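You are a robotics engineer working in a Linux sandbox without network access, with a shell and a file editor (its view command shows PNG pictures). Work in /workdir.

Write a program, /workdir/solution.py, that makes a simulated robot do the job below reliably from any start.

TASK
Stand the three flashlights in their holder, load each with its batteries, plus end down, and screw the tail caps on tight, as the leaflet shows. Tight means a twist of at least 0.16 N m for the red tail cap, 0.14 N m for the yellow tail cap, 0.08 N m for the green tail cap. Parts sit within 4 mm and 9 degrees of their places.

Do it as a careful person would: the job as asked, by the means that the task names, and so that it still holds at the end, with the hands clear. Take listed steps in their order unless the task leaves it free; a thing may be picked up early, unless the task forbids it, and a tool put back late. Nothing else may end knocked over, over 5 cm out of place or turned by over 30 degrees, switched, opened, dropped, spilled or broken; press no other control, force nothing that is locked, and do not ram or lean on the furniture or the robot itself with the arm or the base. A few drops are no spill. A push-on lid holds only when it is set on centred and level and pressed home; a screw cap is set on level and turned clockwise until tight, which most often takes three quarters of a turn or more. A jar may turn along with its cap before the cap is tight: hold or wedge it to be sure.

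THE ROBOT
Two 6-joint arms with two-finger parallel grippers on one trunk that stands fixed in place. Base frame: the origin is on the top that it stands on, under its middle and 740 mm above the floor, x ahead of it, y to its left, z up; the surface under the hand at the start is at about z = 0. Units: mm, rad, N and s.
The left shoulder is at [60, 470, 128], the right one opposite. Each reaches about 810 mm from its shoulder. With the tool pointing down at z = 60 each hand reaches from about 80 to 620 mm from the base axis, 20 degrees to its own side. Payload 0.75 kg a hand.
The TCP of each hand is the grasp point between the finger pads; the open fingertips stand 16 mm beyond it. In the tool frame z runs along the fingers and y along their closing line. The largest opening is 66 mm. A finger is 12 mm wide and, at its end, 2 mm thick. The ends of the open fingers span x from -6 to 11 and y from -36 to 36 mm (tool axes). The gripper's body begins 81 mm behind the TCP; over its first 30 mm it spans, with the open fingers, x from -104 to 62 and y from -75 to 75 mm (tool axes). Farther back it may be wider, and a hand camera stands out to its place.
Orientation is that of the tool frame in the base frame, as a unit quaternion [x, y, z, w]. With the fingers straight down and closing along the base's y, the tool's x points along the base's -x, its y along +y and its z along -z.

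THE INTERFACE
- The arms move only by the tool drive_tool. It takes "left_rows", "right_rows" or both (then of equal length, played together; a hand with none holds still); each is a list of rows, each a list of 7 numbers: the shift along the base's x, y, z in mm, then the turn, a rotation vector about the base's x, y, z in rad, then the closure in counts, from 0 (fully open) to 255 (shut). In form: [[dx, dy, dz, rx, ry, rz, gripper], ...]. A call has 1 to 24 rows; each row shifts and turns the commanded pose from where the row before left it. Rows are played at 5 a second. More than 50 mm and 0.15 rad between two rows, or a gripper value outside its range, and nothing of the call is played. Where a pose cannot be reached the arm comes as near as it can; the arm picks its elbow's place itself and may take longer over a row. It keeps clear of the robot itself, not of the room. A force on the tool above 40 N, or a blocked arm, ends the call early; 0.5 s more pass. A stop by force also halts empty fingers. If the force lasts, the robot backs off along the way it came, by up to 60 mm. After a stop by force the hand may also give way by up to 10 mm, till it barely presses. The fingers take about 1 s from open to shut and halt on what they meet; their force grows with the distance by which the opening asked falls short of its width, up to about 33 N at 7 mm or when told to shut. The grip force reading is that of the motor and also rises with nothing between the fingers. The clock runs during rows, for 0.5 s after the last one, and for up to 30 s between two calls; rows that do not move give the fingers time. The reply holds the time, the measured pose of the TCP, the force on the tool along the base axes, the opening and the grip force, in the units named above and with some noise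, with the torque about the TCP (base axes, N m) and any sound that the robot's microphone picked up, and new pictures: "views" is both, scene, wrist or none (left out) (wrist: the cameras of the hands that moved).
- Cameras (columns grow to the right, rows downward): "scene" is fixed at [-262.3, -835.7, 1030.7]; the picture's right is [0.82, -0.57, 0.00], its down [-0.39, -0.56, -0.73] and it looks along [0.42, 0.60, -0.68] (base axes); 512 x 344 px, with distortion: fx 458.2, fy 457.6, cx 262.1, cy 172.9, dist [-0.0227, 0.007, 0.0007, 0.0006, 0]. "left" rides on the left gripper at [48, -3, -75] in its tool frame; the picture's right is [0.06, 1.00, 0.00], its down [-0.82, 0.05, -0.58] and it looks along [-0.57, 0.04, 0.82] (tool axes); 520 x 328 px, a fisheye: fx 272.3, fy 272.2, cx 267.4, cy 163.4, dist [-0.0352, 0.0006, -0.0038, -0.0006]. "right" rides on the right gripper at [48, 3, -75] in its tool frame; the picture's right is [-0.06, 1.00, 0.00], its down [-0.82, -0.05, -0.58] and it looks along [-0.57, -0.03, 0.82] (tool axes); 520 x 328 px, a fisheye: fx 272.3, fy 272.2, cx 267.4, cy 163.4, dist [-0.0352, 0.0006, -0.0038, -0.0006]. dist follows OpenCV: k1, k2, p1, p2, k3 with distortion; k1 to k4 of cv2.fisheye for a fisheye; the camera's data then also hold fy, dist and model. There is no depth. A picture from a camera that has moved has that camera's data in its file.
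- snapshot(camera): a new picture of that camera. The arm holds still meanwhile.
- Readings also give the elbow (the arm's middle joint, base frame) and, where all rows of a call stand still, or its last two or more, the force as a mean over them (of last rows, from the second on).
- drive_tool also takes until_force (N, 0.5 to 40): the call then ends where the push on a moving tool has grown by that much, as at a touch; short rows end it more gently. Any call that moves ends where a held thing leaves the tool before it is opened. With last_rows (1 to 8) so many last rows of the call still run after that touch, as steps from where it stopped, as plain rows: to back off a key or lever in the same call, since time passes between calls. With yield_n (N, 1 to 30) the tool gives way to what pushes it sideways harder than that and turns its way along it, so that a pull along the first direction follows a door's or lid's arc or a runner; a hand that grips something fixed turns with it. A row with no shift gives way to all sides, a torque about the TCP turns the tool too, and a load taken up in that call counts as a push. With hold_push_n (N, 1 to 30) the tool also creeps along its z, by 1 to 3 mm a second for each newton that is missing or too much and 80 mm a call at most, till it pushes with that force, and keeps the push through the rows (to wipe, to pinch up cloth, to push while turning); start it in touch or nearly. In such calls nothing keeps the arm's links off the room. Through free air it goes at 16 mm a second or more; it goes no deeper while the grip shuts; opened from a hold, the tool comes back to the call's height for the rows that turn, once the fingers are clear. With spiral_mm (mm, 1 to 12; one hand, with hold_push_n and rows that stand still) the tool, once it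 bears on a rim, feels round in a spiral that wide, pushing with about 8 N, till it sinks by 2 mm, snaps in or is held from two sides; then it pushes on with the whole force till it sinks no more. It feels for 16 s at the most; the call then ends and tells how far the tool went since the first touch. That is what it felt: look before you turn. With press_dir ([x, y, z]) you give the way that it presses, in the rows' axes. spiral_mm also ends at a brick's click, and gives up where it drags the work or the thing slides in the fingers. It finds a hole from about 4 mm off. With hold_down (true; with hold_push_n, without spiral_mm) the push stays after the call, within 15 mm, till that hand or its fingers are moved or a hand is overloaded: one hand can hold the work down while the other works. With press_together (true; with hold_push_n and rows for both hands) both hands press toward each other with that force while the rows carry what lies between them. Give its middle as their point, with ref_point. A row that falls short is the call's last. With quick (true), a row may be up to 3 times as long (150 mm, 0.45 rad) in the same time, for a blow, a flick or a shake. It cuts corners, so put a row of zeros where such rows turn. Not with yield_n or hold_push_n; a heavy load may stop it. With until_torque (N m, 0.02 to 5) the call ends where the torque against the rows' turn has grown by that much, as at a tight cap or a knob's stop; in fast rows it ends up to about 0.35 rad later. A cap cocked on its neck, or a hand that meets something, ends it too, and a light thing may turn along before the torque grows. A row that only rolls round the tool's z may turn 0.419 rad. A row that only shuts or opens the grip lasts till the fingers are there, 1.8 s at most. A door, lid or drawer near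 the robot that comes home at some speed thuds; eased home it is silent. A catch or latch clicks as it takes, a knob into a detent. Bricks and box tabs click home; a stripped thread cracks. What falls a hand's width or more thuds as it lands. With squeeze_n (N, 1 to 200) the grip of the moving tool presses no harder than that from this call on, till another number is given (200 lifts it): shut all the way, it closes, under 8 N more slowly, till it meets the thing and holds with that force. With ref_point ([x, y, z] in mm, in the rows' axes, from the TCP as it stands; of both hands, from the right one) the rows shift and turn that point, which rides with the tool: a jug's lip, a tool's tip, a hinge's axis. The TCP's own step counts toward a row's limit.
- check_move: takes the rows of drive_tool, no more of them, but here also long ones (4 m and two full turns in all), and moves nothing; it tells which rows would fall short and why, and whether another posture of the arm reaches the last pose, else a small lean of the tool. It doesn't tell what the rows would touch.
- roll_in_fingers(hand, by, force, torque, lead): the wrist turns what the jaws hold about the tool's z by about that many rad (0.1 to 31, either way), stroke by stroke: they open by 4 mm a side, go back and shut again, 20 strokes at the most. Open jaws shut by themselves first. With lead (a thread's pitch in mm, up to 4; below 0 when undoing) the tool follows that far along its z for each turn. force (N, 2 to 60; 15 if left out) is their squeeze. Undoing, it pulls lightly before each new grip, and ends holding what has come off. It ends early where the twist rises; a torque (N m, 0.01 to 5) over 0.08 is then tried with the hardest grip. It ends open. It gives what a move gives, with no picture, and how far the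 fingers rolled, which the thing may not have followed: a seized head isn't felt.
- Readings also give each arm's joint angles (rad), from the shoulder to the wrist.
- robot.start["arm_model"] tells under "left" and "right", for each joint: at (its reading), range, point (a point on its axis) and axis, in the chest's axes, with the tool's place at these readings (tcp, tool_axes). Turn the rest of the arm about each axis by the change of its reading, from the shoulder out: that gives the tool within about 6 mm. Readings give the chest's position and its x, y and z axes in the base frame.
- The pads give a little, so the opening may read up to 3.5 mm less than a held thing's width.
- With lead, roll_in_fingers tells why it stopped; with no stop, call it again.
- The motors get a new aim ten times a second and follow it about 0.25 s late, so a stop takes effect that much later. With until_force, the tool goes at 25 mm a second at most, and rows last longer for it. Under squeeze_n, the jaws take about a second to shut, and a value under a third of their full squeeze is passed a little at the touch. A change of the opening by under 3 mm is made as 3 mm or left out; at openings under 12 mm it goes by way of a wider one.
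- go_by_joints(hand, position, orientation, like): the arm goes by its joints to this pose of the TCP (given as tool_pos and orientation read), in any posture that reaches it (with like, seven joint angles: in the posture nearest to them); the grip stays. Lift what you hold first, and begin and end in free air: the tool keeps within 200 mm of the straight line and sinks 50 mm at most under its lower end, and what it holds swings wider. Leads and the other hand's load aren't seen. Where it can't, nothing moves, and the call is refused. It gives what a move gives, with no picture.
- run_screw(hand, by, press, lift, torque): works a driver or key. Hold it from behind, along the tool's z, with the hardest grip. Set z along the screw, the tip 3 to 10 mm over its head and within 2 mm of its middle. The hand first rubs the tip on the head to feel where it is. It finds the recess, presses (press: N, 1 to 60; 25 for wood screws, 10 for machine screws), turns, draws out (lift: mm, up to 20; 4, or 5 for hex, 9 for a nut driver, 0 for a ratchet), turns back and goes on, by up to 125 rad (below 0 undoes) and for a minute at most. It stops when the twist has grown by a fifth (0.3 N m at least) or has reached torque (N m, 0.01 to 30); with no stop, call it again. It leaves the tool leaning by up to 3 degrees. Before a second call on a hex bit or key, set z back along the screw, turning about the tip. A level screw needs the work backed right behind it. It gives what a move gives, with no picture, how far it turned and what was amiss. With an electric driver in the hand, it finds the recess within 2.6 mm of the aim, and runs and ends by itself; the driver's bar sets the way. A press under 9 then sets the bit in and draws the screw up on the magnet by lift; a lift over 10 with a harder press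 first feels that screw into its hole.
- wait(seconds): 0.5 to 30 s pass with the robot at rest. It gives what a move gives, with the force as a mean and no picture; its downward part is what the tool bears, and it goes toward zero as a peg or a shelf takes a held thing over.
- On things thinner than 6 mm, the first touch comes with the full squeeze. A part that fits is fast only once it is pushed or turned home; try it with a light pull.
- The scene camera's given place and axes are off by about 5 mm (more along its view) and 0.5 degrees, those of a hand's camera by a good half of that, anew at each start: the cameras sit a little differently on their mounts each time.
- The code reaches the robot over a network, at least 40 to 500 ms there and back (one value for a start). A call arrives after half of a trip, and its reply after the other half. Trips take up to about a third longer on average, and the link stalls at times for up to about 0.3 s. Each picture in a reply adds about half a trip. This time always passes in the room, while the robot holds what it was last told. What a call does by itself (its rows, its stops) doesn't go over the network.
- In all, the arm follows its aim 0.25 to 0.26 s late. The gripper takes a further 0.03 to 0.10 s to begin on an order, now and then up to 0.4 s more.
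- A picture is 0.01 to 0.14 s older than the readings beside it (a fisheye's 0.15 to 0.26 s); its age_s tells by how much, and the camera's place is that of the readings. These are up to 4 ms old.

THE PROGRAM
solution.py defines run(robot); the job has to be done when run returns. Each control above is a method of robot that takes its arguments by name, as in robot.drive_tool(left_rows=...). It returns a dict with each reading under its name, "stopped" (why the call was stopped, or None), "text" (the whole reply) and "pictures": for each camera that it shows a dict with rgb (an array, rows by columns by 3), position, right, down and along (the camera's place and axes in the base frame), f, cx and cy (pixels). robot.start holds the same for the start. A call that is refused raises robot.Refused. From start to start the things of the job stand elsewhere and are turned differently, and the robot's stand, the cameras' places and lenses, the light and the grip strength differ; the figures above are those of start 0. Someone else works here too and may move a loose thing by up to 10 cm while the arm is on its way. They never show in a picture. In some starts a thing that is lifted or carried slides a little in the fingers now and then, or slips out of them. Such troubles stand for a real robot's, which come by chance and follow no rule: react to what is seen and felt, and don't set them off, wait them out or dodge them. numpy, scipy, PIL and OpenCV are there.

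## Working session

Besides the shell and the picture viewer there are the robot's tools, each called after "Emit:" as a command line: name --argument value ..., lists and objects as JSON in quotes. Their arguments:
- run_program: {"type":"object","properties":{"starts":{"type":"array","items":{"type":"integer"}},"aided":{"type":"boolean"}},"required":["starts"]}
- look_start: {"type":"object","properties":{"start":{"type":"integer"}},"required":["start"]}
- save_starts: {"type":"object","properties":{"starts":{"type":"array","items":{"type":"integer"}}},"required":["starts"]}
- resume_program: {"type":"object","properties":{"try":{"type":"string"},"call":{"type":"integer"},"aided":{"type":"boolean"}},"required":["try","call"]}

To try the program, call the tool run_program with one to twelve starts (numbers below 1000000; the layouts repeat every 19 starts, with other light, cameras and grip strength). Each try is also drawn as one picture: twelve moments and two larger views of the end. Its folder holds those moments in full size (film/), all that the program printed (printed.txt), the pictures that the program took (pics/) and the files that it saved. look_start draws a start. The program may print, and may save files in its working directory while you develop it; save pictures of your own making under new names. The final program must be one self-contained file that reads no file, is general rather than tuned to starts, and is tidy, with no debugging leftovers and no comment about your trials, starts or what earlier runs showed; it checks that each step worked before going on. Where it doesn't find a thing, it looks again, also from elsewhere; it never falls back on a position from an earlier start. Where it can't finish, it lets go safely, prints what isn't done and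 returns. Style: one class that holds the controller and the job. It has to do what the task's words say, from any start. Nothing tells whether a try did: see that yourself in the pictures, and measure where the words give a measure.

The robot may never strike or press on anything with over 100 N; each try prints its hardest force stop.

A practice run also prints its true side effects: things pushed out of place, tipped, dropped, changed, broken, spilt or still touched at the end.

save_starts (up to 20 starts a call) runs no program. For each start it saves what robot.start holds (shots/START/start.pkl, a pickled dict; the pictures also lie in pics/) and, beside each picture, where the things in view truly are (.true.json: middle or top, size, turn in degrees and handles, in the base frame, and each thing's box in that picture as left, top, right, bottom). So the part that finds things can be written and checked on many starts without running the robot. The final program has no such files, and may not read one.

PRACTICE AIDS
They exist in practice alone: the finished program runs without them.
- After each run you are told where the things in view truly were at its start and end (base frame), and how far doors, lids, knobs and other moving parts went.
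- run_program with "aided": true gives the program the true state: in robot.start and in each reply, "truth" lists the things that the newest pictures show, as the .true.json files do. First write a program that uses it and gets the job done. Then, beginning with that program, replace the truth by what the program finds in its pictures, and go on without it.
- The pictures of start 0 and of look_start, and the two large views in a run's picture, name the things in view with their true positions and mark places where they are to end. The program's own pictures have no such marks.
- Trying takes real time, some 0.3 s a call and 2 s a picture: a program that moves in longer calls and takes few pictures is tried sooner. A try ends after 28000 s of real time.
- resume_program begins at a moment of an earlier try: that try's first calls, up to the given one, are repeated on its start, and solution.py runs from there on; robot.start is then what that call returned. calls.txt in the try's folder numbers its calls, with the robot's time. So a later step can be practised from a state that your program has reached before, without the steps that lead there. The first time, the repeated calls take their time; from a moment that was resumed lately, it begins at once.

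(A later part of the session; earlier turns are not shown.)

```bash
cd /workdir; cat src/e_job.py
```

```text
# ---------------------------------------------------------------- controller and job

class FlashlightJob:
    """Controls the two arms and does the job.

    Arms, cameras and things form a tree: each camera and thing has its pose in a parent's frame
    (None is the base), and a slot in the filter's covariance for the error of that pose.
    """

    def __init__(self, robot):
        self.robot, self.reading, self.rng = robot, robot.start, np.random.default_rng(0)
        self.things, self.arms = make_things(), []
        self.holder, self.setbacks = self.things[0], 0
        for n, hand in enumerate(HANDS):
            tool = self.read_tool(hand)
            q = backward(hand, tool, 0.5)
            arm = Bag(kind="arm", hand=hand, q=q, error=np.zeros(12), slot=slice(18 * n, 18 * n + 12), grip=0, drag=[0.05],
                      command=forward(hand, q + SAG), pinned=False, bias=SAG, free_bias=SAG, side=np.zeros(6), band=DEAD_BAND[0])
            mount = inverse(tool) @ read_picture(robot.start["pictures"][hand]).pose
            arm.camera = Bag(kind="camera", parent=arm, pose=mount, slot=slice(18 * n + 12, 18 * n + 18), gains=1.0)
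            self.arms.append(arm)
        doubts = [OFFSET_DOUBT, DRIFT_DOUBT, MOUNT_DOUBT] * 2 + [np.zeros(6)] * len(self.things)
        self.cov = np.diag(np.concatenate(doubts)**2)
        self.field = distance_field(np.clip(2.2 * (map_points()[..., 0] - 380), 200, 280))
        self.bare = np.zeros(MAP_SHAPE[:2], bool)

    # ------------------------------------------------------------ the filter

    def posture(self, arm):
        """The arm's true joint angles, as far as they are known."""
        return arm.q + arm.error[:6] + arm.error[6:]

    def pose(self, node):
        """The pose of a tool, a camera or a thing in the base frame."""
        if node is None:
            return np.eye(4)
        if node.kind == "arm":
            return forward(node.hand, self.posture(node))
        if node.pose is None:
            raise Mishap(f"the {node.name} has been lost from sight")
        return self.pose(node.parent) @ node.pose

    def motions(self, node):
        """The small motion in the base frame that each of the filter's errors gives a node."""
        H = np.zeros((6, len(self.cov)))
        if node is not None and node.kind == "arm":
            H[:, node.slot] = np.tile(joint_motions(node.hand, self.posture(node)), 2)
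        elif node is not None:
            H = self.motions(node.parent)
            H[:, node.slot] = adjoint(self.pose(node))
        return H

    def relative(self, node, base):
        """A node's pose in the frame of base, and how the filter's errors move it there (own axes)."""
        T = self.pose(node)
        return inverse(self.pose(base)) @ T, adjoint(inverse(T)) @ (self.motions(node) - self.motions(base))

    def correct(self, H, info, pull):
        """The Kalman update for a measured small motion, given in information form."""
        gain = self.cov @ H.T @ np.linalg.inv(np.eye(6) + info @ H @ self.cov @ H.T)
        change, cov = gain @ pull, self.cov - gain @ info @ H @ self.cov
        self.cov = (cov + cov.T) / 2
        for arm in self.arms:
            arm.error += change[arm.slot]
        for node in [arm.camera for arm in self.arms] + self.known():
            node.pose = node.pose @ nudge(change[node.slot])

    def constrain(self, thing, base, pose, spread):
        """Tells the filter that a thing has this pose in the frame of base, with this covariance."""
        T, H = self.relative(thing, base)
        step, info = inverse(T) @ pose, np.linalg.inv(spread)
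        self.correct(H, info, info @ np.concatenate([step[:3, 3], rotation_vector(step[:3, :3])]))

    def attach(self, thing, parent):
        """From now on a thing moves with this parent."""
        pose, H = self.relative(thing, parent)
        A = np.eye(len(self.cov))
        A[thing.slot] = H
        thing.parent, thing.pose, self.cov = parent, pose, A @ self.cov @ A.T

    def assume(self, thing, parent, pose, spread):
        """Forgets what was known of a thing's pose and sets a new one."""
        self.cov[thing.slot], self.cov[:, thing.slot] = 0, 0
        thing.parent, thing.pose, self.cov[thing.slot, thing.slot] = parent, pose, spread

    def set_joints(self, arm, q):
        """Takes new joint readings; the part of the arm's error that depends on its posture fades."""
        keep = np.exp(-np.linalg.norm((q - arm.q) * Q_WEIGHT) / DRIFT_WAY)
        drift = slice(arm.slot.start + 6, arm.slot.stop)
        arm.q, arm.error[6:] = q, keep * arm.error[6:]
        self.cov[drift] *= keep
        self.cov[:, drift] *= keep
        self.cov[drift, drift] += np.diag(DRIFT_DOUBT**2 * (1 - keep**2))

    def loosen(self, thing, *doubts):
        """Tells the filter that a thing may have moved by about this much along and about its own axes."""
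        self.cov[thing.slot, thing.slot] += np.diag(np.array(doubts, float)**2)

    def known(self):
        return [t for t in self.things if self.is_known(t)]

    def is_known(self, node):
        return node is None or node.kind == "arm" or node.pose is not None and self.is_known(node.parent)

    def other(self, arm):
        return self.arms[arm is self.arms[0]]

    def load(self, arm):
        """The thing in an arm's fingers, or None."""
        return next((t for t in self.things if t.parent is arm), None)

    # ------------------------------------------------------------ moving

    def read_tool(self, hand):
        return frame(Rotation.from_quat(self.reading[f"{hand}_orientation"]).as_matrix(), self.reading[f"{hand}_tool_pos"])

    def opening(self, arm):
        return self.reading[f"{arm.hand}_opening"]

    def order(self, control, **arguments):
        """Calls one of the robot's controls and takes in its readings."""
        self.reading = getattr(self.robot, control)(**arguments)
        for arm in self.arms:
            q = backward(arm.hand, self.read_tool(arm.hand), 0.5)
            self.set_joints(arm, arm.q if q is None else q)
        return self.reading

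    def drive(self, arm, rows, **options):
        """Plays rows on one arm; returns why it was stopped, or None."""
        for some in np.array_split(np.array(rows), 1 + (len(rows) - 1) // 24):
            reading = self.order("drive_tool", **{f"{arm.hand}_rows": [[*map(float, row), arm.grip] for row in some]}, **options)
            if reading["stopped"]:
                arm.command, arm.side, arm.pinned = self.read_tool(arm.hand), np.zeros(6), False
                return reading["stopped"]
            if f"{arm.hand} hand out of reach" in reading["text"]:
                arm.command, arm.bias = forward(arm.hand, arm.q + arm.free_bias), arm.free_bias
                arm.side, arm.pinned = np.zeros(6), False
                return "stopped at the end of its reach" if np.abs(rows).max() > 0.01 else None
            for row in some:
                arm.command = frame(Rotation.from_rotvec(row[3:]).as_matrix() @ arm.command[:3, :3], arm.command[:3, 3] + row[:3])
        return None

    def play(self, arm, postures, still=1, free=True, learn=False):
        """Drives through true postures; each joint's command leads by its bias and its friction's dead band.

        free tells that the arm touches nothing at the end, learn that the way is short enough to judge the bands.
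        """
        start, side, rows = arm.q, arm.side, []
        last, before, command, run = start, arm.command, backward(arm.hand, arm.command, 0.5), np.zeros(6)
        for q in np.array(postures).reshape(-1, 6) - (self.posture(arm) - arm.q):
            side, run, last = np.clip(side + (q - last) / 0.0005, -1, 1), run * (run * (q - last) >= 0) + q - last, q
            command = q + arm.bias + side * arm.band
            T = forward(arm.hand, command)
            row = np.concatenate([T[:3, 3] - before[:3, 3], rotation_vector(T[:3, :3] @ before[:3, :3].T)])
            parts = 1 + int(max(np.linalg.norm(row[:3]) / 49, np.linalg.norm(row[3:]) / 0.147))
            rows, before = rows + [row / parts] * parts, T
        stopped = self.drive(arm, rows + [np.zeros(6)] * still)
        if stopped:
            raise Mishap(f"the {arm.hand} arm was {stopped}")
        if command is not None:
            lag, moved = command - arm.q, (arm.q - start) * side
            sure = (np.abs(side) == 1) & ((run * side > 0.04) | (moved > 0.003) & (moved < 2 * run * side + 0.02))
            side = np.where(sure, side, np.clip((lag - arm.bias) / arm.band, -1, 1))
            turned = learn & sure & (side * arm.side < -0.9) & (moved < 0.08)
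            arm.band = np.clip(arm.band + turned * 0.12 * ((lag - arm.bias) * side - arm.band), *DEAD_BAND[1:])
            arm.side, arm.bias = side, lag - side * arm.band
        if free and len(postures):
            arm.free_bias = arm.bias

    def pin(self, arm):
        """Gives an arm in free air its commanded pose outright: rows only add to it, and a stop leaves it in doubt."""
        T = forward(arm.hand, arm.q + SAG + arm.side * arm.band)
        with suppress(self.robot.Refused):
            self.order("go_by_joints", hand=arm.hand, position=T[:3, 3].tolist(), like=list(self.reading[f"{arm.hand}_joint angles"]),
                       orientation=Rotation.from_matrix(T[:3, :3]).as_quat().tolist())
            arm.command, arm.bias, arm.free_bias, arm.pinned = T, SAG, SAG, not self.reading["stopped"]
            self.play(arm, [])

    def relax(self, arm):
        """Takes the command back to where the arm presses on nothing."""
        arm.bias, arm.side = arm.free_bias, np.zeros(6)
        self.play(arm, [self.posture(arm)], free=False)

    def glide(self, arm, goal, step=6.0, tip=np.zeros(3), free=True, learn=True):
        """Takes the tool to a pose, its point tip on a straight line; free tells that it touches nothing."""
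        T = self.pose(arm)
        w = rotation_vector(goal[:3, :3] @ T[:3, :3].T)
        w *= max(0, 1 - 0.006 / (np.linalg.norm(w) + 1e-9))
        a, b = apply(T, tip), apply(goal, tip)
        end, postures = backward(arm.hand, goal, Q_SLACK), []
        bend = 0 if end is None else np.abs(end - self.posture(arm)).max()
        for t in easing(max(np.linalg.norm(b - a), 250 * np.linalg.norm(w), 170 * bend) / step):
            R = Rotation.from_rotvec(t * w).as_matrix() @ T[:3, :3]
            postures.append(backward(arm.hand, frame(R, a + t * (b - a) - R @ tip), Q_SLACK))
        if any(q is None for q in postures):
            raise Mishap(f"the {arm.hand} arm can't reach that far")
        self.play(arm, postures, free=free, learn=free and learn)

    def trim(self, arm, goal, tip, sideways, upward):
        """A small correction of the point tip, made by the joints that friction will upset least."""
        T, q = self.pose(arm), self.posture(arm)
        scale = 1 / np.array([sideways, sideways, upward, 0.02, 0.02, 0.03])
        J = scale[:, None] * (adjoint(shift(*-apply(T, tip))) @ joint_motions(arm.hand, q))
        error = scale * np.concatenate([apply(goal, tip) - apply(T, tip), rotation_vector(goal[:3, :3] @ T[:3, :3].T)])
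        choices = []
        for used in np.array(list(product((0, 1), repeat=6))):
            A = J * used
            change = np.linalg.solve(A.T @ A + np.eye(6) / 0.06**2, A.T @ error)
            doubt = used * (0.0004 + 0.15 * np.abs(np.sign(change) - arm.side) * arm.band)
            choices.append((((A @ change - error)**2).sum() + ((J * doubt)**2).sum() + change @ change / 0.06**2, change))
        change = min(choices, key=lambda c: c[0])[1]
        self.play(arm, q + easing(np.abs(change).max() / 0.02)[:, None] * change, learn=True)

    def on_tool(self, arm):
        """Balls in the tool frame that cover the hand and what it holds."""
        thing, balls = self.load(arm), hand_balls(self.opening(arm))
        return balls if thing is None else np.vstack([balls, load_balls(thing, thing.pose)])

    def world(self, arm, ignore=(), with_other=True):
        """What an arm has to keep clear of."""
        blocks = [(self.pose(t) @ shift(0, 0, t.length / 2),
                   np.array([130, 50, t.length / 2] if t is self.holder else [t.radius, t.length / 2]))
                  for t in self.known() if t.parent is not arm and t not in ignore]
        blocks += [t.ghost for t in self.things if t.ghost is not None]
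        blocks += [(shift(x + 10, y, 0), ARM_BASE) for x, y, _ in SHOULDER.values()]
        other = self.other(arm)
        P, radius = arm_balls(other.hand, self.posture(other) if with_other else PARKED * MIRROR[other.hand], self.on_tool(other))
        return Bag(field=self.field, floor=0.0, blocks=blocks, balls=np.vstack([POLE, np.column_stack([P[0], radius + 10])]))

    def room(self, arm):
        """The least gap between an arm and what stands around it."""
        return clearance(arm.hand, self.posture(arm), self.on_tool(arm), self.world(arm, with_other=False)).min()

    def try_travel(self, arm, goal):
        """Takes an arm through free air to a posture; False if no way is free."""
        thing, world, on_tool = self.load(arm), self.world(arm), self.on_tool(arm)
        alone = clearance(arm.hand, goal, on_tool, self.world(arm, with_other=False))
        if (clearance(arm.hand, goal, on_tool, world) < np.minimum(alone, 30) - 1).any():
            return False
        upright = thing is not None and thing.kind == "light" and self.pose(thing)[2, 2] > 0.9
        path = find_path(arm.hand, self.posture(arm), goal, on_tool, world, self.rng, thing.pose[:3, 2] if upright else None)
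        if path is None:
            return False
        self.play(arm, pace(arm.hand, path, 26 if thing else 38))
        if not arm.pinned and self.room(arm) > 25:
            self.pin(arm)
        return True

    def travel(self, arm, goal):
        """Takes an arm to a posture; the other arm makes way if it has to."""
        if not self.try_travel(arm, goal):
            self.park(self.other(arm))
            if not self.try_travel(arm, goal):
                raise Mishap(f"no free way was found for the {arm.hand} arm")

    def park(self, arm):
        """Takes an arm back to its own side; False if no way is free."""
        home = PARKED * MIRROR[arm.hand]
        return np.abs(self.posture(arm) - home).max() < 0.1 or self.try_travel(arm, home)

    def rise(self, arm, height, step=15.0):
        """Lifts the tool point straight up by this much, or as far as the arm reaches; an empty hand may lean for it."""
        T = self.pose(arm)
        across = unit(np.cross(T[:3, 3] - SHOULDER[arm.hand], UP))
        goals = [frame(Rotation.from_rotvec(lean * across).as_matrix() @ T[:3, :3], T[:3, 3] + z * UP)
                 for z in np.arange(height, 0, -5.0) for lean in ((0,) if self.load(arm) else (0, 0.08, 0.16, 0.25))]
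        goal = next((T for T in goals if backward(arm.hand, T) is not None), None)
        if goal is not None:
            self.glide(arm, goal, step, learn=False)
< truncated lines 272-333 >
...eens[:, :3], axis=2) < view.screens[:, 3] + 30).any():
            return None
        return colour_share(view, thing, self.relative(thing, view.arm.camera)[0], others, least)

    def play_of(self, thing):
        """How a held or seated thing may move unforeseen: a pivot in its own frame, and the covariance there."""
        if thing.parent is self.holder:
            return shift(0, 0, PLATE_TOP - thing.pose[2, 3]), np.diag(np.array([0.6, 0.6, 2, 0.03, 0.03, 0.05])**2)
        axis = np.kron(np.eye(2), thing.pose[:3, 2])
        spread = np.diag(np.array([2.5, 0.2, 2.5, 0.01, 0.12, 0.01])**2) + axis.T @ np.diag([5.0**2, 0.05**2]) @ axis
        return inverse(thing.pose) @ shift(*PADS), spread

    def looseness(self, thing):
        """The covariance of a small unforeseen move of a thing."""
        if thing.parent is None:
            return spread_on_table(thing, thing.pose, 8, 0.15)
        pivot, spread = self.play_of(thing)
        return adjoint(pivot) @ spread @ adjoint(pivot).T

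    def refit(self, view, thing):
        """Seeks a held or seated thing that has moved a good deal, from poses scattered around the expected one."""
        pose, extra, (pivot, spread), tries = thing.pose, self.looseness(thing), self.play_of(thing), []
        for step in self.rng.multivariate_normal(np.zeros(6), 7 * spread, 30):
            thing.pose = pose @ pivot @ nudge(step) @ inverse(pivot)
            result = self.measure(view, thing, extra)
            if result and result.support > 0.62 and result.surprise < 16:
                tries.append((thing.pose, result))
        thing.pose, result = max(tries, key=lambda t: t[1].support * len(t[1].edge.uv)**0.3, default=(pose, None))
        if result:
            self.cov[thing.slot, thing.slot] += extra
            self.correct(result.H, result.info, result.pull)
        return bool(result)

    def rest_on_table(self, thing, lift=0.0, doubt=0.4):
        """Tells the filter that a thing stands or lies on the table, in the way that it seems to."""
        pose = self.pose(thing)
        stance = min(stances(thing, True), key=lambda T: abs(T[2, 2] - pose[2, 2]))
        axis, centre = pose[:3, 2], middle(thing, pose)
        wanted = unit(axis * [1, 1, 0]) * np.hypot(*stance[:2, 2]) + UP * stance[2, 2]
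        level = frame(Rotation.align_vectors(wanted, axis)[0].as_matrix() @ pose[:3, :3])
        level[:3, 3] = [*centre[:2], middle(thing, stance)[2] + lift] - middle(thing, level)
        self.constrain(thing, None, level, spread_on_table(thing, level, 300, 3, doubt))

    def find(self, thing, body, views, fallen=False):
        """Looks in some pictures for a thing with this body and, if it is there, begins to track it."""
        found = []
        for view in views:
            others = self.bodies(view)
            found += [Bag(score=score, pose=pose, view=view, at=middle(thing, pose)[:2])
                      for score, pose in detect(view, self.pose(view.arm.camera), body, others, fallen)]
        for t in self.known():
            if t.parent is None and t is not self.holder and thing is not self.holder:
                found = [f for f in found if np.linalg.norm(f.at - middle(t, t.pose)[:2]) > t.radius + thing.radius - 4]
        found = [f for f in found if f.at[0] < 620]
        if not found:
            return False
        near = 18 if thing.kind == "cell" else 50
        best = max(found, key=lambda f: 2 * f.score + sum(
            max([g.score - 0.25 for g in found if g.view is view and np.linalg.norm(g.at - f.at) < near] + [0]) for view in views))
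        self.set_joints(best.view.arm, best.view.q)
        self.assume(thing, best.view.arm.camera, inverse(self.pose(best.view.arm.camera)) @ best.pose, np.zeros((6, 6)))
        first = self.measure(best.view, thing, np.diag([9.0] * 3 + [1e-3] * 3))
        self.cov[thing.slot, thing.slot] = np.diag([1e3] * 3 + [0.05, 0.05, 0.05 if thing.kind in ("holder", "light") else 1e-4])
        if first is None or first.support < 0.4:
            thing.pose = None
            return False
        self.correct(first.H, first.info, first.pull)
        self.attach(thing, None)
        for _ in range(2):
            self.rest_on_table(thing, *(() if thing.kind != "cell" else (2.5, 3.0) if fallen else (REST_LIFT, 0.6)))
        for view in views:
            if view is not best.view:
                result = self.measure(view, thing)
                if result and result.support > 0.5 and result.surprise < 25:
                    self.correct(result.H, result.info, result.pull)
        return True

    def calibrate_camera(self, arm, views):
        """Balances a camera's colours by the table, and finds how it sits on the hand from the fingers in its pictures."""
        arm.camera.gains = colour_gains([view.picture for view in views])
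        for view in views:
            vars(view).update(vars(read_picture(view.picture, arm.camera.gains)))
        view = read_picture(dict(views[0].picture, rgb=np.percentile([v.rgb for v in views], 65, axis=0)))
        view.clear = np.pad(np.ones(np.array(view.wood.shape) - 6, np.float32), 3)
        T, H = self.relative(arm, arm.camera)
        result = fit(view, lambda pose: finger_contour(view, pose), T, H @ self.cov @ H.T + np.eye(6) * 1e-8)
        if result and result.support > 0.5:
            damp = np.linalg.inv(np.eye(6) + result.info @ np.diag(np.array([0.3, 0.2, 0.5, 0.006, 0.006, 0.006])**2))
            self.correct(H, damp @ result.info, damp @ result.pull)

    def map_obstacles(self, views):
        """Marks as taken whatever part of the table is neither seen bare nor explained by a known thing."""
        points, self.bare = map_points(), np.zeros(MAP_SHAPE[:2], bool)
        for view in views:
            self.set_joints(view.arm, view.q)
            P = apply(inverse(self.pose(view.arm.camera)), points)
            self.bare |= (sample(bare_table(view), project(view.lens, P)) > 0.9) & (np.linalg.norm(P, axis=-1) < 720)
        taken = ~self.bare
        for t in self.known():
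            d = np.abs(apply(inverse(self.pose(t)), points) - UP * t.length / 2)
            taken &= ((d[..., 0] > 165) | (d[..., 1] > 85) if t is self.holder else np.linalg.norm(d, axis=-1) > 85
                      if t.kind == "cell" else np.hypot(d[..., 0], d[..., 1]) > t.radius + 45)
        labels = ndimage.label(ndimage.binary_closing(ndimage.binary_opening(taken, np.ones((2, 2))), np.ones((5, 5))))[0]
        taken = (labels > 0) & (np.bincount(labels.ravel())[labels] > 14)
        depth = np.cumsum(taken & (points[..., 0] > 400), axis=0) * MAP_STEP
        self.field = distance_field(taken * np.clip(50 + 2.2 * depth, 95, 280))

    def take_views(self, spots):
        """A picture from each spot (an arm and a posture) that can be reached."""
        views = []
        for arm, q in spots:
            self.park(self.other(arm))
            if self.try_travel(arm, q):
                views.append(self.snap(arm))
        return views

    def find_holder(self, views):
        """Looks for the holder where it was last, and then by each of its colours."""
        holder = self.holder
        if holder.last_pose is not None:
            self.assume(holder, None, holder.last_pose, spread_on_table(holder, holder.last_pose, 5, 0.03))
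            if sum(bool(self.track(view, holder, False)) for view in views) > 0:
                return
            holder.pose = None
        contents = [t for t in self.things if t.parent is holder]
        for kit in (KITS[1], KITS[0], KITS[2]):
            if self.find(holder, assembly(holder, contents, kit), views):
                return

    def find_missing(self, views):
        """Looks in some pictures for all things whose place isn't known."""
        now = [arm.q for arm in self.arms]
        if self.holder.pose is None:
            self.find_holder(views)
        for thing in sorted(self.things[1:], key=lambda t: ("light", "cap", "cell").index(t.kind)):
            if thing.pose is None and not thing.done:
                if not self.find(thing, thing, views, thing.fallen) and (thing.last_pose is not None or thing.sought) and not thing.fallen:
                    thing.fallen = self.find(thing, thing, views, True)
        for thing in self.known():
            thing.ghost, thing.sought = None, 0
        for arm, q in zip(self.arms, now):
            self.set_joints(arm, q)

    def survey(self):
        """Finds all things and maps what else stands on the table."""
        for arm in self.arms:
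            self.rise(arm, 290 - self.pose(arm)[2, 3])
        self.park(self.arms[0])
        views = self.take_views([(arm, q * MIRROR[arm.hand]) for arm in self.arms for q in SURVEY])
        now = [arm.q for arm in self.arms]
        for arm in self.arms:
            if any(view.arm is arm for view in views):
                self.calibrate_camera(arm, [view for view in views if view.arm is arm])
        self.find_missing(views)
        self.map_obstacles(views)
        for arm, q in zip(self.arms, now):
            self.set_joints(arm, q)

    def search(self, thing):
        """Looks again for a missing thing: first around its last place, then all over the table."""
        def remoteness(spot):
            camera = forward(spot[0].hand, spot[1]) @ spot[0].camera.pose
            ray = (np.array([300, 0, 0]) if thing.last_pose is None else thing.last_pose[:3, 3] * [1, 1, 0]) - camera[:3, 3]
            return np.linalg.norm(ray) / 600 - unit(ray) @ unit(camera[:3, 2] + 0.2 * -camera[:3, 1]) + bool(self.load(spot[0]))

        for arm in self.arms:
            if self.room(arm) < 15:
                self.rise(arm, 290 - self.pose(arm)[2, 3])
        scatter = 0.04 + 0.05 * thing.sought
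        spots = [(arm, np.clip(q * MIRROR[arm.hand] + self.rng.normal(size=6) * scatter, Q_LOW, Q_HIGH)) for arm in self.arms for q in SURVEY]
        order, views = np.argsort([remoteness(spot) for spot in spots]), []
        for some in (order[:4], order[4:]):
            views += self.take_views([spots[n] for n in sorted(some)])
            self.find_missing(views)
            if self.is_known(thing):
                return
        thing.ghost, thing.sought = None, thing.sought + 1
        raise Mishap(f"the {thing.name} is nowhere to be seen")

    def forget(self, thing):
        """Gives up a thing's pose; until it has been looked for, the arms keep clear of wherever it may be."""
        top = max([thing.length] + [t.pose[2, 3] + t.length for t in self.things if t.parent is thing])
        thing.last_pose, thing.parent, thing.pose = self.pose(thing), None, None
        thing.fallen |= thing.kind == "cell"
        if top > 100:
            thing.ghost = shift(*thing.last_pose[:2, 3], top / 2), np.array([thing.radius + 100, top / 2])

    def follow(self, view, wanted=()):
        """Follows the near things in a picture, the wanted ones last; returns those that it shows."""
        eye = self.pose(view.arm.camera)[:3, 3]
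        near = [t for t in self.known() if np.linalg.norm(middle(t, self.pose(t)) - eye) < 480]
        verdicts = [(t, self.track(view, t, t in wanted)) for t in sorted(near, key=lambda t: t in wanted)]
        seen = [t for t, found in verdicts if found]
        for thing, found in verdicts:
            if found is False and thing.parent is None and not any(t.parent is thing for t in seen):
                self.forget(thing)
        return seen

    def look(self, arms, *wanted, spare=()):
        """Takes a picture with each of these arms; each wanted thing but the spare ones has to be seen in one of them."""
        views, seen = [], []
        for arm in arms:
            views.append(self.snap(arm))
            seen += self.follow(views[-1], wanted)
        for thing in wanted:
            if self.is_known(thing) and (thing in seen or thing.parent is not None and any(self.refit(v, thing) for v in views)):
                continue
            if thing not in spare:
                root = self.holder if thing.parent is self.holder else thing
                if root.parent is None and root.pose is not None and not any(root in (t, t.parent) for t in seen):
                    self.forget(root)
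                raise Mishap(f"the {thing.name} is not seen where it was expected")
        return views

    def watch(self, arm, point, dislike):
        """Brings an idle arm's camera to see a point; dislike rates the directions of view. False if it can't get there."""
        poses = [viewpoint(point, *where) for where in product((190, 240, 300, 380), circle(24), (0.2, 0.5, 0.75, 1.0))]
        q = np.array([self.posture(arm)] + [q for q in (backward(arm.hand, T, -0.12) for T in poses) if q is not None])
        links, world = chain(arm.hand, q), self.world(arm)
        sight = point - links.tcp - links.tool @ arm.camera.pose[:3, 3]
        ray, far = unit(sight), np.linalg.norm(sight, axis=1)
        hidden = gaps(point - np.linspace(70, 180, 12)[:, None, None] * ray, world).min(0)
        aside = np.linalg.norm(np.einsum("nij,ni->nj", links.tool, ray) - SIGHT, axis=1)
        room = clearance(arm.hand, q, self.on_tool(arm), world).min(1)
        costs = (dislike(ray) + (far / 300)**2 + 2 * ramp(room, 70, 30) + 3 * ramp(hidden, 25, 0) + 0.1 * q[:, 3]**2
                 + 0.05 * q[:, 5]**2 + 0.4 * (np.arange(len(q)) > 0) + 0.5 * self.setbacks * self.rng.uniform(size=len(q)))
        costs[(room < 30) | (aside > 0.2) | (far > 400)] = np.inf
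        return any(n == 0 or self.try_travel(arm, q[n]) for n in np.argsort(costs)[:4] if np.isfinite(costs[n]))

    def watch_across(self, arm, point, blind):
        """Brings an idle arm's camera to see a point from the side, across the direction blind."""
        return self.watch(arm, point, lambda ray: 4 * (unit(ray[:, :2]) @ unit(blind[:2]))**2 + 3 * (ray[:, 2] + 0.4)**2)

    def inspect(self, thing, height):
        """A picture from near by of a thing's end at this height, and the thing's pose in that camera."""
        axis, point = self.pose(thing)[:3, 2], apply(self.pose(thing), UP * height)
        for arm in sorted(self.arms, key=lambda arm: np.linalg.norm(SHOULDER[arm.hand] - point)):
            if self.load(arm) is None and self.watch(arm, point, lambda ray: 25 * (np.abs(ray @ axis) - 0.7)**2):
                self.set_opening(arm, FULL_OPENING)
                view, = self.look([arm], thing)
                if abs(unit(point - self.pose(arm.camera)[:3, 3]) @ axis) > 0.45:
                    return view, self.relative(thing, arm.camera)[0]
        raise Mishap(f"the end of the {thing.name} can't be looked at")

    def check_ends(self, cap):
        """Learns which end of a fallen cap is the open one, since its outline doesn't tell."""
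        view, T = self.inspect(cap, cap.length / 2)
        if is_reversed(view, cap, T):
            pose = cap.pose @ frame(turn(0, np.pi), UP * cap.length)
            self.assume(cap, None, pose, spread_on_table(cap, pose, 3, 0.05, 2, 0.01))
```

```bash
cd /workdir; cat src/f_plan.py src/g_steps.py
```

```text
    # ------------------------------------------------------------ planning

    def goal_of(self, thing):
        """Where a thing is to be let go: in which base, at which poses, and how far above them it enters."""
        kit = thing.kit
        if thing.kind == "light":
            return Bag(base=self.holder, entry=SOCKET_TOP - PLATE_TOP, tilts=(0, 0.9, 1.1) if thing.fallen else (0,),
                       seats=[shift(kit.socket, SOCKET_Y, PLATE_TOP) @ spin(a) for a in circle(6)])
        entry, tilts = (17.0, (0.95, 1.1, 1.25, 1.4)) if thing.kind == "cell" else (CAP_ENTRY, (0, 0.3))
        return Bag(base=self.light_of(kit), entry=entry, tilts=tilts,
                   seats=[shift(0, 0, kit.height - entry) @ spin(a) for a in circle(24)])

    def light_of(self, kit):
        return next(t for t in self.things if t.kit is kit and t.kind == "light")

    def cells_of(self, kit):
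        return [t for t in self.things if t.kit is kit and t.kind == "cell"]

    def hover_height(self, thing):
        """How far above its grasp the hand waits, with the fingertips clear of the thing."""
        return {"light": 56.0, "cap": 40.0, "cell": thing.radius + 28}[thing.kind]

    def rate_picks(self, arm, thing, pose, grasps):
        """How awkward each of these grasps is for a thing at this pose; the camera has to see it on the way there."""
        hover = self.hover_height(thing)
        ways = [(T, shift(0, 0, hover) @ T, backed_off(thing, T, hover)) for T in pose @ np.array(grasps)]
        costs = rate(arm.hand, ways, hand_balls(open_width(thing)), self.world(arm, [thing], with_other=False))
        return np.where([in_view(way[2], middle(thing, pose)) for way in ways], costs, np.inf)

    def rate_seats(self, arm, thing, goal, grasp):
        """How awkward each seat of a goal is for a thing held with this grasp."""
        poses = [self.pose(goal.base) @ seat @ grasp for seat in goal.seats]
        world = self.world(arm, [thing] + [goal.base] * (thing.kind != "light"), with_other=False)
        return rate(arm.hand, [(T, shift(0, 0, goal.entry + 20) @ T) for T in poses], hand_balls(grip_width(thing) + 14), world)

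    def plan(self, thing, pose, goal):
        """The best arm and grasp to take a thing from a pose to a goal, or None; a held thing keeps its grasp."""
        if pose is None:
            cost = self.rate_seats(thing.parent, thing, goal, inverse(thing.pose)).min()
            return Bag(cost=cost, arm=thing.parent, grasp=None) if np.isfinite(cost) else None
        lying = abs(pose[2, 2]) < 0.5
        down = np.arctan2(-pose[2, 1], -pose[2, 0])
        spins = down + np.array([0, -0.25, 0.25]) if lying else circle(24)
        period = 4 if len(goal.seats) == 6 else 1
        best = Bag(cost=np.inf)
        for arm in (arm for arm in self.arms if self.load(arm) in (None, thing)):
            for tilt, roll in [(tilt, roll) for tilt in goal.tilts for roll in ((0, np.pi) if tilt else (0,))]:
                grasps = [spin(a) @ grasp_pose(thing, tilt, roll) for a in spins]
                costs = self.rate_picks(arm, thing, pose, grasps) + 0.7 * (tilt - goal.tilts[len(goal.tilts) // 3])**2 + 1.5 * roll
                costs += 25 * (spins - down)**2 if lying else 0.5 * (tilt > 0)
                costs += 0.4 * self.setbacks * self.rng.uniform(size=len(costs))
                for n in range(period):
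                    if np.isfinite(costs[n::period]).any():
                        costs[n::period] += self.rate_seats(arm, thing, goal, grasps[n]).min()
                if costs.min() < best.cost:
                    best = Bag(cost=costs.min(), arm=arm, grasp=grasps[np.argmin(costs)])
        return best if np.isfinite(best.cost) else None

    def stop_at(self, thing, spot, tilts, lay):
        """A spot on the table as a goal, with the thing standing there or lying in some direction."""
        stance = stances(thing, True)[-2 - self.rng.integers(24)] if lay else np.eye(4)
        resting = shift(*(spot - middle(thing, stance) * [1, 1, 0])) @ stance
        return Bag(base=None, entry=0.0, tilts=tilts, seats=[resting @ spin(a) for a in circle(24)])

    def plan_relay(self, thing, pose, goal=None):
        """A free spot on the table, as a goal, from which an arm can go on to the goal; with the plan to get there.

        A cell is laid down there. Anything else is stood up or, if it rests too badly for that, laid down to be stood up next.
        """
        spots = map_points()[::3, ::3][ndimage.binary_erosion(self.bare, np.ones((7, 7)))[::3, ::3]]
        world = Bag(**{**vars(self.world(self.arms[0], [thing], False)), "floor": -99.0})
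        reach = np.array([np.linalg.norm((spots - SHOULDER[hand])[:, :2], axis=1) for hand in HANDS])
        upright, best = self.pose(thing)[2, 2], Bag(cost=np.inf)
        for lay in [True] if thing.kind == "cell" or upright < -0.5 else [False] if upright > 0.5 else [False, True]:
            room = gaps(spots + 12 * UP, world) - (max(thing.length / 2, thing.radius) if lay else thing.radius)
            order = np.argsort(reach.max(0) - 2 * np.minimum(room, 60))
            for count, n in enumerate(order[room[order] > 18][:150]):
                if count >= 24 and np.isfinite(best.cost):
                    break
                stop = self.stop_at(thing, spots[n], TILTS_TO_FLIP if upright < -0.5 else TILTS_TO_LAY if lay else TILTS_TO_STAND, lay)
                onward = self.stop_at(thing, spots[n], TILTS_TO_STAND, False) if lay and thing.kind != "cell" else goal
                first = self.plan(thing, pose, stop)
                second = first and (Bag(cost=0.0) if goal is None else self.plan(thing, stop.seats[0], onward))
                if second and first.cost + second.cost + ramp(room[n], 50, 15) < best.cost:
                    best = Bag(cost=first.cost + second.cost + ramp(room[n], 50, 15), plan=first, goal=stop)
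            if np.isfinite(best.cost):
                return best
        return None

    # ------------------------------------------------------------ handling

    def set_opening(self, arm, width):
        grip = int(round(255 * max(1 - width / FULL_OPENING, 0)))
        if grip != arm.grip:
            arm.grip = grip
            self.play(arm, [], still=2)

    def miss(self, arm, goal, tip):
        """How far the tool's point tip is from where it is at the goal: sideways, and upward."""
        d = apply(self.pose(arm), tip) - apply(goal, tip)
        return np.hypot(d[0], d[1]), d[2]

    def steer(self, arm, goal, tip, sideways, upward=2.0, step=6.0):
        """Moves to a pose, and on until the point tip is within these distances of its place."""
        bias, stalls = arm.free_bias, 0
        for _ in range(5):
            off, high = self.miss(arm, goal, tip)
            turned = np.abs(self.pose(arm) - goal)[:3, :3].max()
            if off < sideways and abs(high) < upward and turned < 0.03:
                break
            if np.hypot(off, high) > 5 or turned > 0.04:
                self.glide(arm, goal, step, tip)
                stalls += np.hypot(*self.miss(arm, goal, tip)) > max(5, 0.85 * np.hypot(off, high))
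            else:
                self.trim(arm, goal, tip, sideways, upward)
            if stalls == 2:
                arm.free_bias = bias
                raise Mishap(f"the {arm.hand} arm is held up")

    def arrive(self, arm, poses):
        """Travels to the first of these poses that the arm reaches with room around it."""
        world, on_tool = self.world(arm, with_other=False), self.on_tool(arm)
        postures = [q for q in (backward(arm.hand, T) for T in poses) if q is not None]
        if not postures:
            raise Mishap(f"the {arm.hand} arm can't reach that far")
        self.travel(arm, next((q for q in postures if clearance(arm.hand, q, on_tool, world).min() > 20), postures[-1]))

    def take_hold(self, arm, thing, grasp):
        """Brings the open hand to a thing, under the eye of its camera, and grips it."""
        def goal(distance):
            return backed_off(thing, self.pose(thing) @ grasp, distance)

        hover = self.hover_height(thing)
        self.set_opening(arm, open_width(thing))
        self.arrive(arm, [goal(hover + more) for more in (70, 45, 20, 0)
                          if not more or in_view(goal(hover + more), middle(thing, self.pose(thing)))])
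        self.look([arm], thing)
        self.steer(arm, goal(hover), PADS, 2.5, 5.0, 10.0)
        view, = self.look([arm], thing)
        if thing.kind == "cell" and plus_sign(view, thing, self.relative(thing, arm.camera)[0], self.pose(thing)[2, :3]) < 0:
            self.forget(thing)
            raise Mishap(f"the {thing.name} has its plus end the other way")
        self.steer(arm, goal(9), PADS, 2.0, 4.0)
        self.look([arm], thing)
        for distance in (0.0, 2.0, 3.5):
            self.steer(arm, goal(distance), PADS, 1.2, 1.2, 4.0)
            self.set_opening(arm, 0)
            excess = self.opening(arm) - grip_width(thing)
            if -5 < excess < 1.5:
                return
            self.set_opening(arm, open_width(thing))
            if excess < 0:
                break
        raise Mishap(f"the fingers did not close on the {thing.name}")

    def pick(self, arm, thing, grasp):
        """Takes a thing and lifts it; a flashlight is first drawn out from under the rim of an arm's base."""
        self.take_hold(arm, thing, grasp)
        self.attach(thing, arm)
        self.centre_in_fingers(thing)
        for shoulder in SHOULDER.values():
            outward = (self.pose(thing)[:3, 3] - shoulder) * [1, 1, 0]
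            missing = BASE_OVERHANG + thing.radius - np.linalg.norm(outward)
            if thing.kind == "light" and missing > 0:
                self.glide(arm, shift(0, 0, 8) @ self.pose(arm), 4.0, learn=False)
                self.glide(arm, shift(*(unit(outward) * missing)) @ self.pose(arm), 4.0, learn=False)
        self.rise(arm, 45, 8.0)
        self.look([arm], thing)

    def centre_in_fingers(self, thing):
        """Tells the filter that the closing fingers have brought a thing's axis midway between them."""
        about_pads = adjoint(inverse(thing.pose) @ shift(*PADS))
        self.cov[thing.slot, thing.slot] += about_pads @ np.diag(np.array([0.8, 3, 0.8, 0.03, 0.03, 0.03])**2) @ about_pads.T
        axis, pinch = thing.pose[:3, 2], apply(inverse(thing.pose), PADS) * UP
        pose = frame(Rotation.align_vectors(axis * [1, 0, 1], axis)[0].as_matrix() @ thing.pose[:3, :3])
        pose[:3, 3] = apply(thing.pose, pinch) * [1, 0, 1] - apply(pose, pinch)
        normal = unit(np.cross(axis, [0, 1, 0]))
        spread = np.diag([1e4, 0.3**2, 1e4, 10, 10, 10])
        spread[3:, 3:] -= (10 - 0.015**2) * np.outer(normal, normal)
        self.constrain(thing, thing.parent, pose, about_pads @ spread @ about_pads.T)

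    def least_known_way(self, thing, base):
        """The level direction in which a thing's place in a base is least known, scaled by that doubt."""
        H = self.pose(thing)[:2, :3] @ self.relative(thing, base)[1][:3]
        values, vectors = np.linalg.eigh(H @ self.cov @ H.T)
        return vectors[:, 1] * np.sqrt(values[1])

    def line_up(self, arm, thing, goal):
        """Carries a held thing to just above its goal.

        Returns the tool's pose for any height above the seat, and the arms whose cameras see it.
        """
        costs = self.rate_seats(arm, thing, goal, inverse(thing.pose))
        seat, watcher = goal.seats[np.argmin(costs)], self.other(arm)
        eyes, watched, spare = [arm], [thing] + [goal.base] * (goal.base is not None), [thing] * (goal.base is None)
        if not np.isfinite(costs.min()):
            raise Mishap(f"the {thing.name} can't be brought to its place the way it is held")

        def tool(height):
            return self.pose(goal.base) @ shift(0, 0, height) @ seat @ inverse(thing.pose)

        self.arrive(arm, [tool(goal.entry + more) for more in (42, 32, 20)])
        mouth = apply(self.pose(goal.base) @ seat, UP * goal.entry)
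        blind = mouth - self.pose(arm.camera)[:3, 3]
        if goal.base is not None and self.load(watcher) is None and self.watch_across(watcher, mouth, blind):
            eyes.append(watcher)
        self.look(eyes, *watched, spare=spare)
        self.steer(arm, tool(goal.entry + 16), thing.pose[:3, 3], 2.5, 5.0)
        self.look(eyes, *watched, spare=spare)
        if goal.base is not None:
            self.steer(arm, tool(goal.entry + 6), thing.pose[:3, 3], 1.0, 3.0)
            for attempt in range(4):
                self.look(eyes, *watched)
                blind = self.least_known_way(thing, goal.base)
                if attempt < 2 and np.linalg.norm(blind) > 0.6 and watcher in eyes:
                    self.watch_across(watcher, mouth, blind)
                elif self.miss(arm, tool(0), thing.pose[:3, 3])[0] < 1.0:
                    break
                self.steer(arm, tool(goal.entry + 6), thing.pose[:3, 3], 0.7, 3.0)
        return tool, eyes

    def insert(self, arm, thing, goal, press):
        """Lowers a held thing into its base, down to the seat and by press beyond; returns the arms that watch."""
        tool, eyes = self.line_up(arm, thing, goal)
        tip = thing.pose[:3, 3]
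        for twist in {"light": (0, 0.15, -0.3, 0.45, -0.6), "cell": (0, 0), "cap": ()}[thing.kind]:
            thing.pose = thing.pose @ spin(twist)
            self.glide(arm, tool(goal.entry - 9), 3.0, tip, free=False)
            if self.miss(arm, tool(0), tip)[1] < goal.entry - 5.5:
                break
        if self.miss(arm, tool(0), tip)[1] < goal.entry - 5.5 or thing.kind == "cap":
            self.glide(arm, tool(-press), 3.0, tip, free=False)
            self.look(eyes, goal.base, thing, spare=[thing] * (thing.kind == "cell"))
            off, high = self.miss(arm, tool(0), thing.pose[:3, 3])
            if off < 4 and high < max(goal.entry - 9, 1.6):
                return eyes
        raise Mishap(f"the {thing.name} does not go in")

    def let_go(self, arm, thing, base):
        self.relax(arm)
        self.attach(thing, base)
        self.loosen(thing, 1.5, 1.5, 3, 0.03, 0.03, 0.03)
        self.set_opening(arm, open_width(thing))

    def set_down(self, arm, thing, goal):
        """Puts a held thing on the table; if the table holds it up early, it is let go there."""
        tool, _ = self.line_up(arm, thing, goal)
        with suppress(Mishap):
            self.steer(arm, tool(4), thing.pose[:3, 3], 4.0, 2.0)
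            self.glide(arm, shift(0, 0, -2) @ tool(0), 2.5, thing.pose[:3, 3], free=False)
        self.let_go(arm, thing, None)
        self.rest_on_table(thing)
        thing.fallen = abs(thing.pose[2, 2]) < 0.5
        self.rise(arm, self.hover_height(thing), 10.0)
        self.look([arm], thing, spare=[thing])

    def fetch(self, thing):
        """Gets a thing into a hand that can take it to its goal, by way of the table if need be."""
        goal = self.goal_of(thing)
        for _ in range(5):
            if thing.kind == "cap" and thing.fallen and thing.parent is None:
                self.check_ends(thing)
            pose = None if thing.parent in self.arms else self.pose(thing)
            direct = self.plan(thing, pose, goal)
            relay = direct is None and self.plan_relay(thing, pose, goal)
            if not (direct or relay):
                break
            plan = direct or relay.plan
            if pose is not None:
                self.pick(plan.arm, thing, plan.grasp)
            if direct:
                return plan.arm, goal
            self.set_down(plan.arm, thing, relay.goal)
        raise Mishap(f"no way was found to handle the {thing.name}")
```

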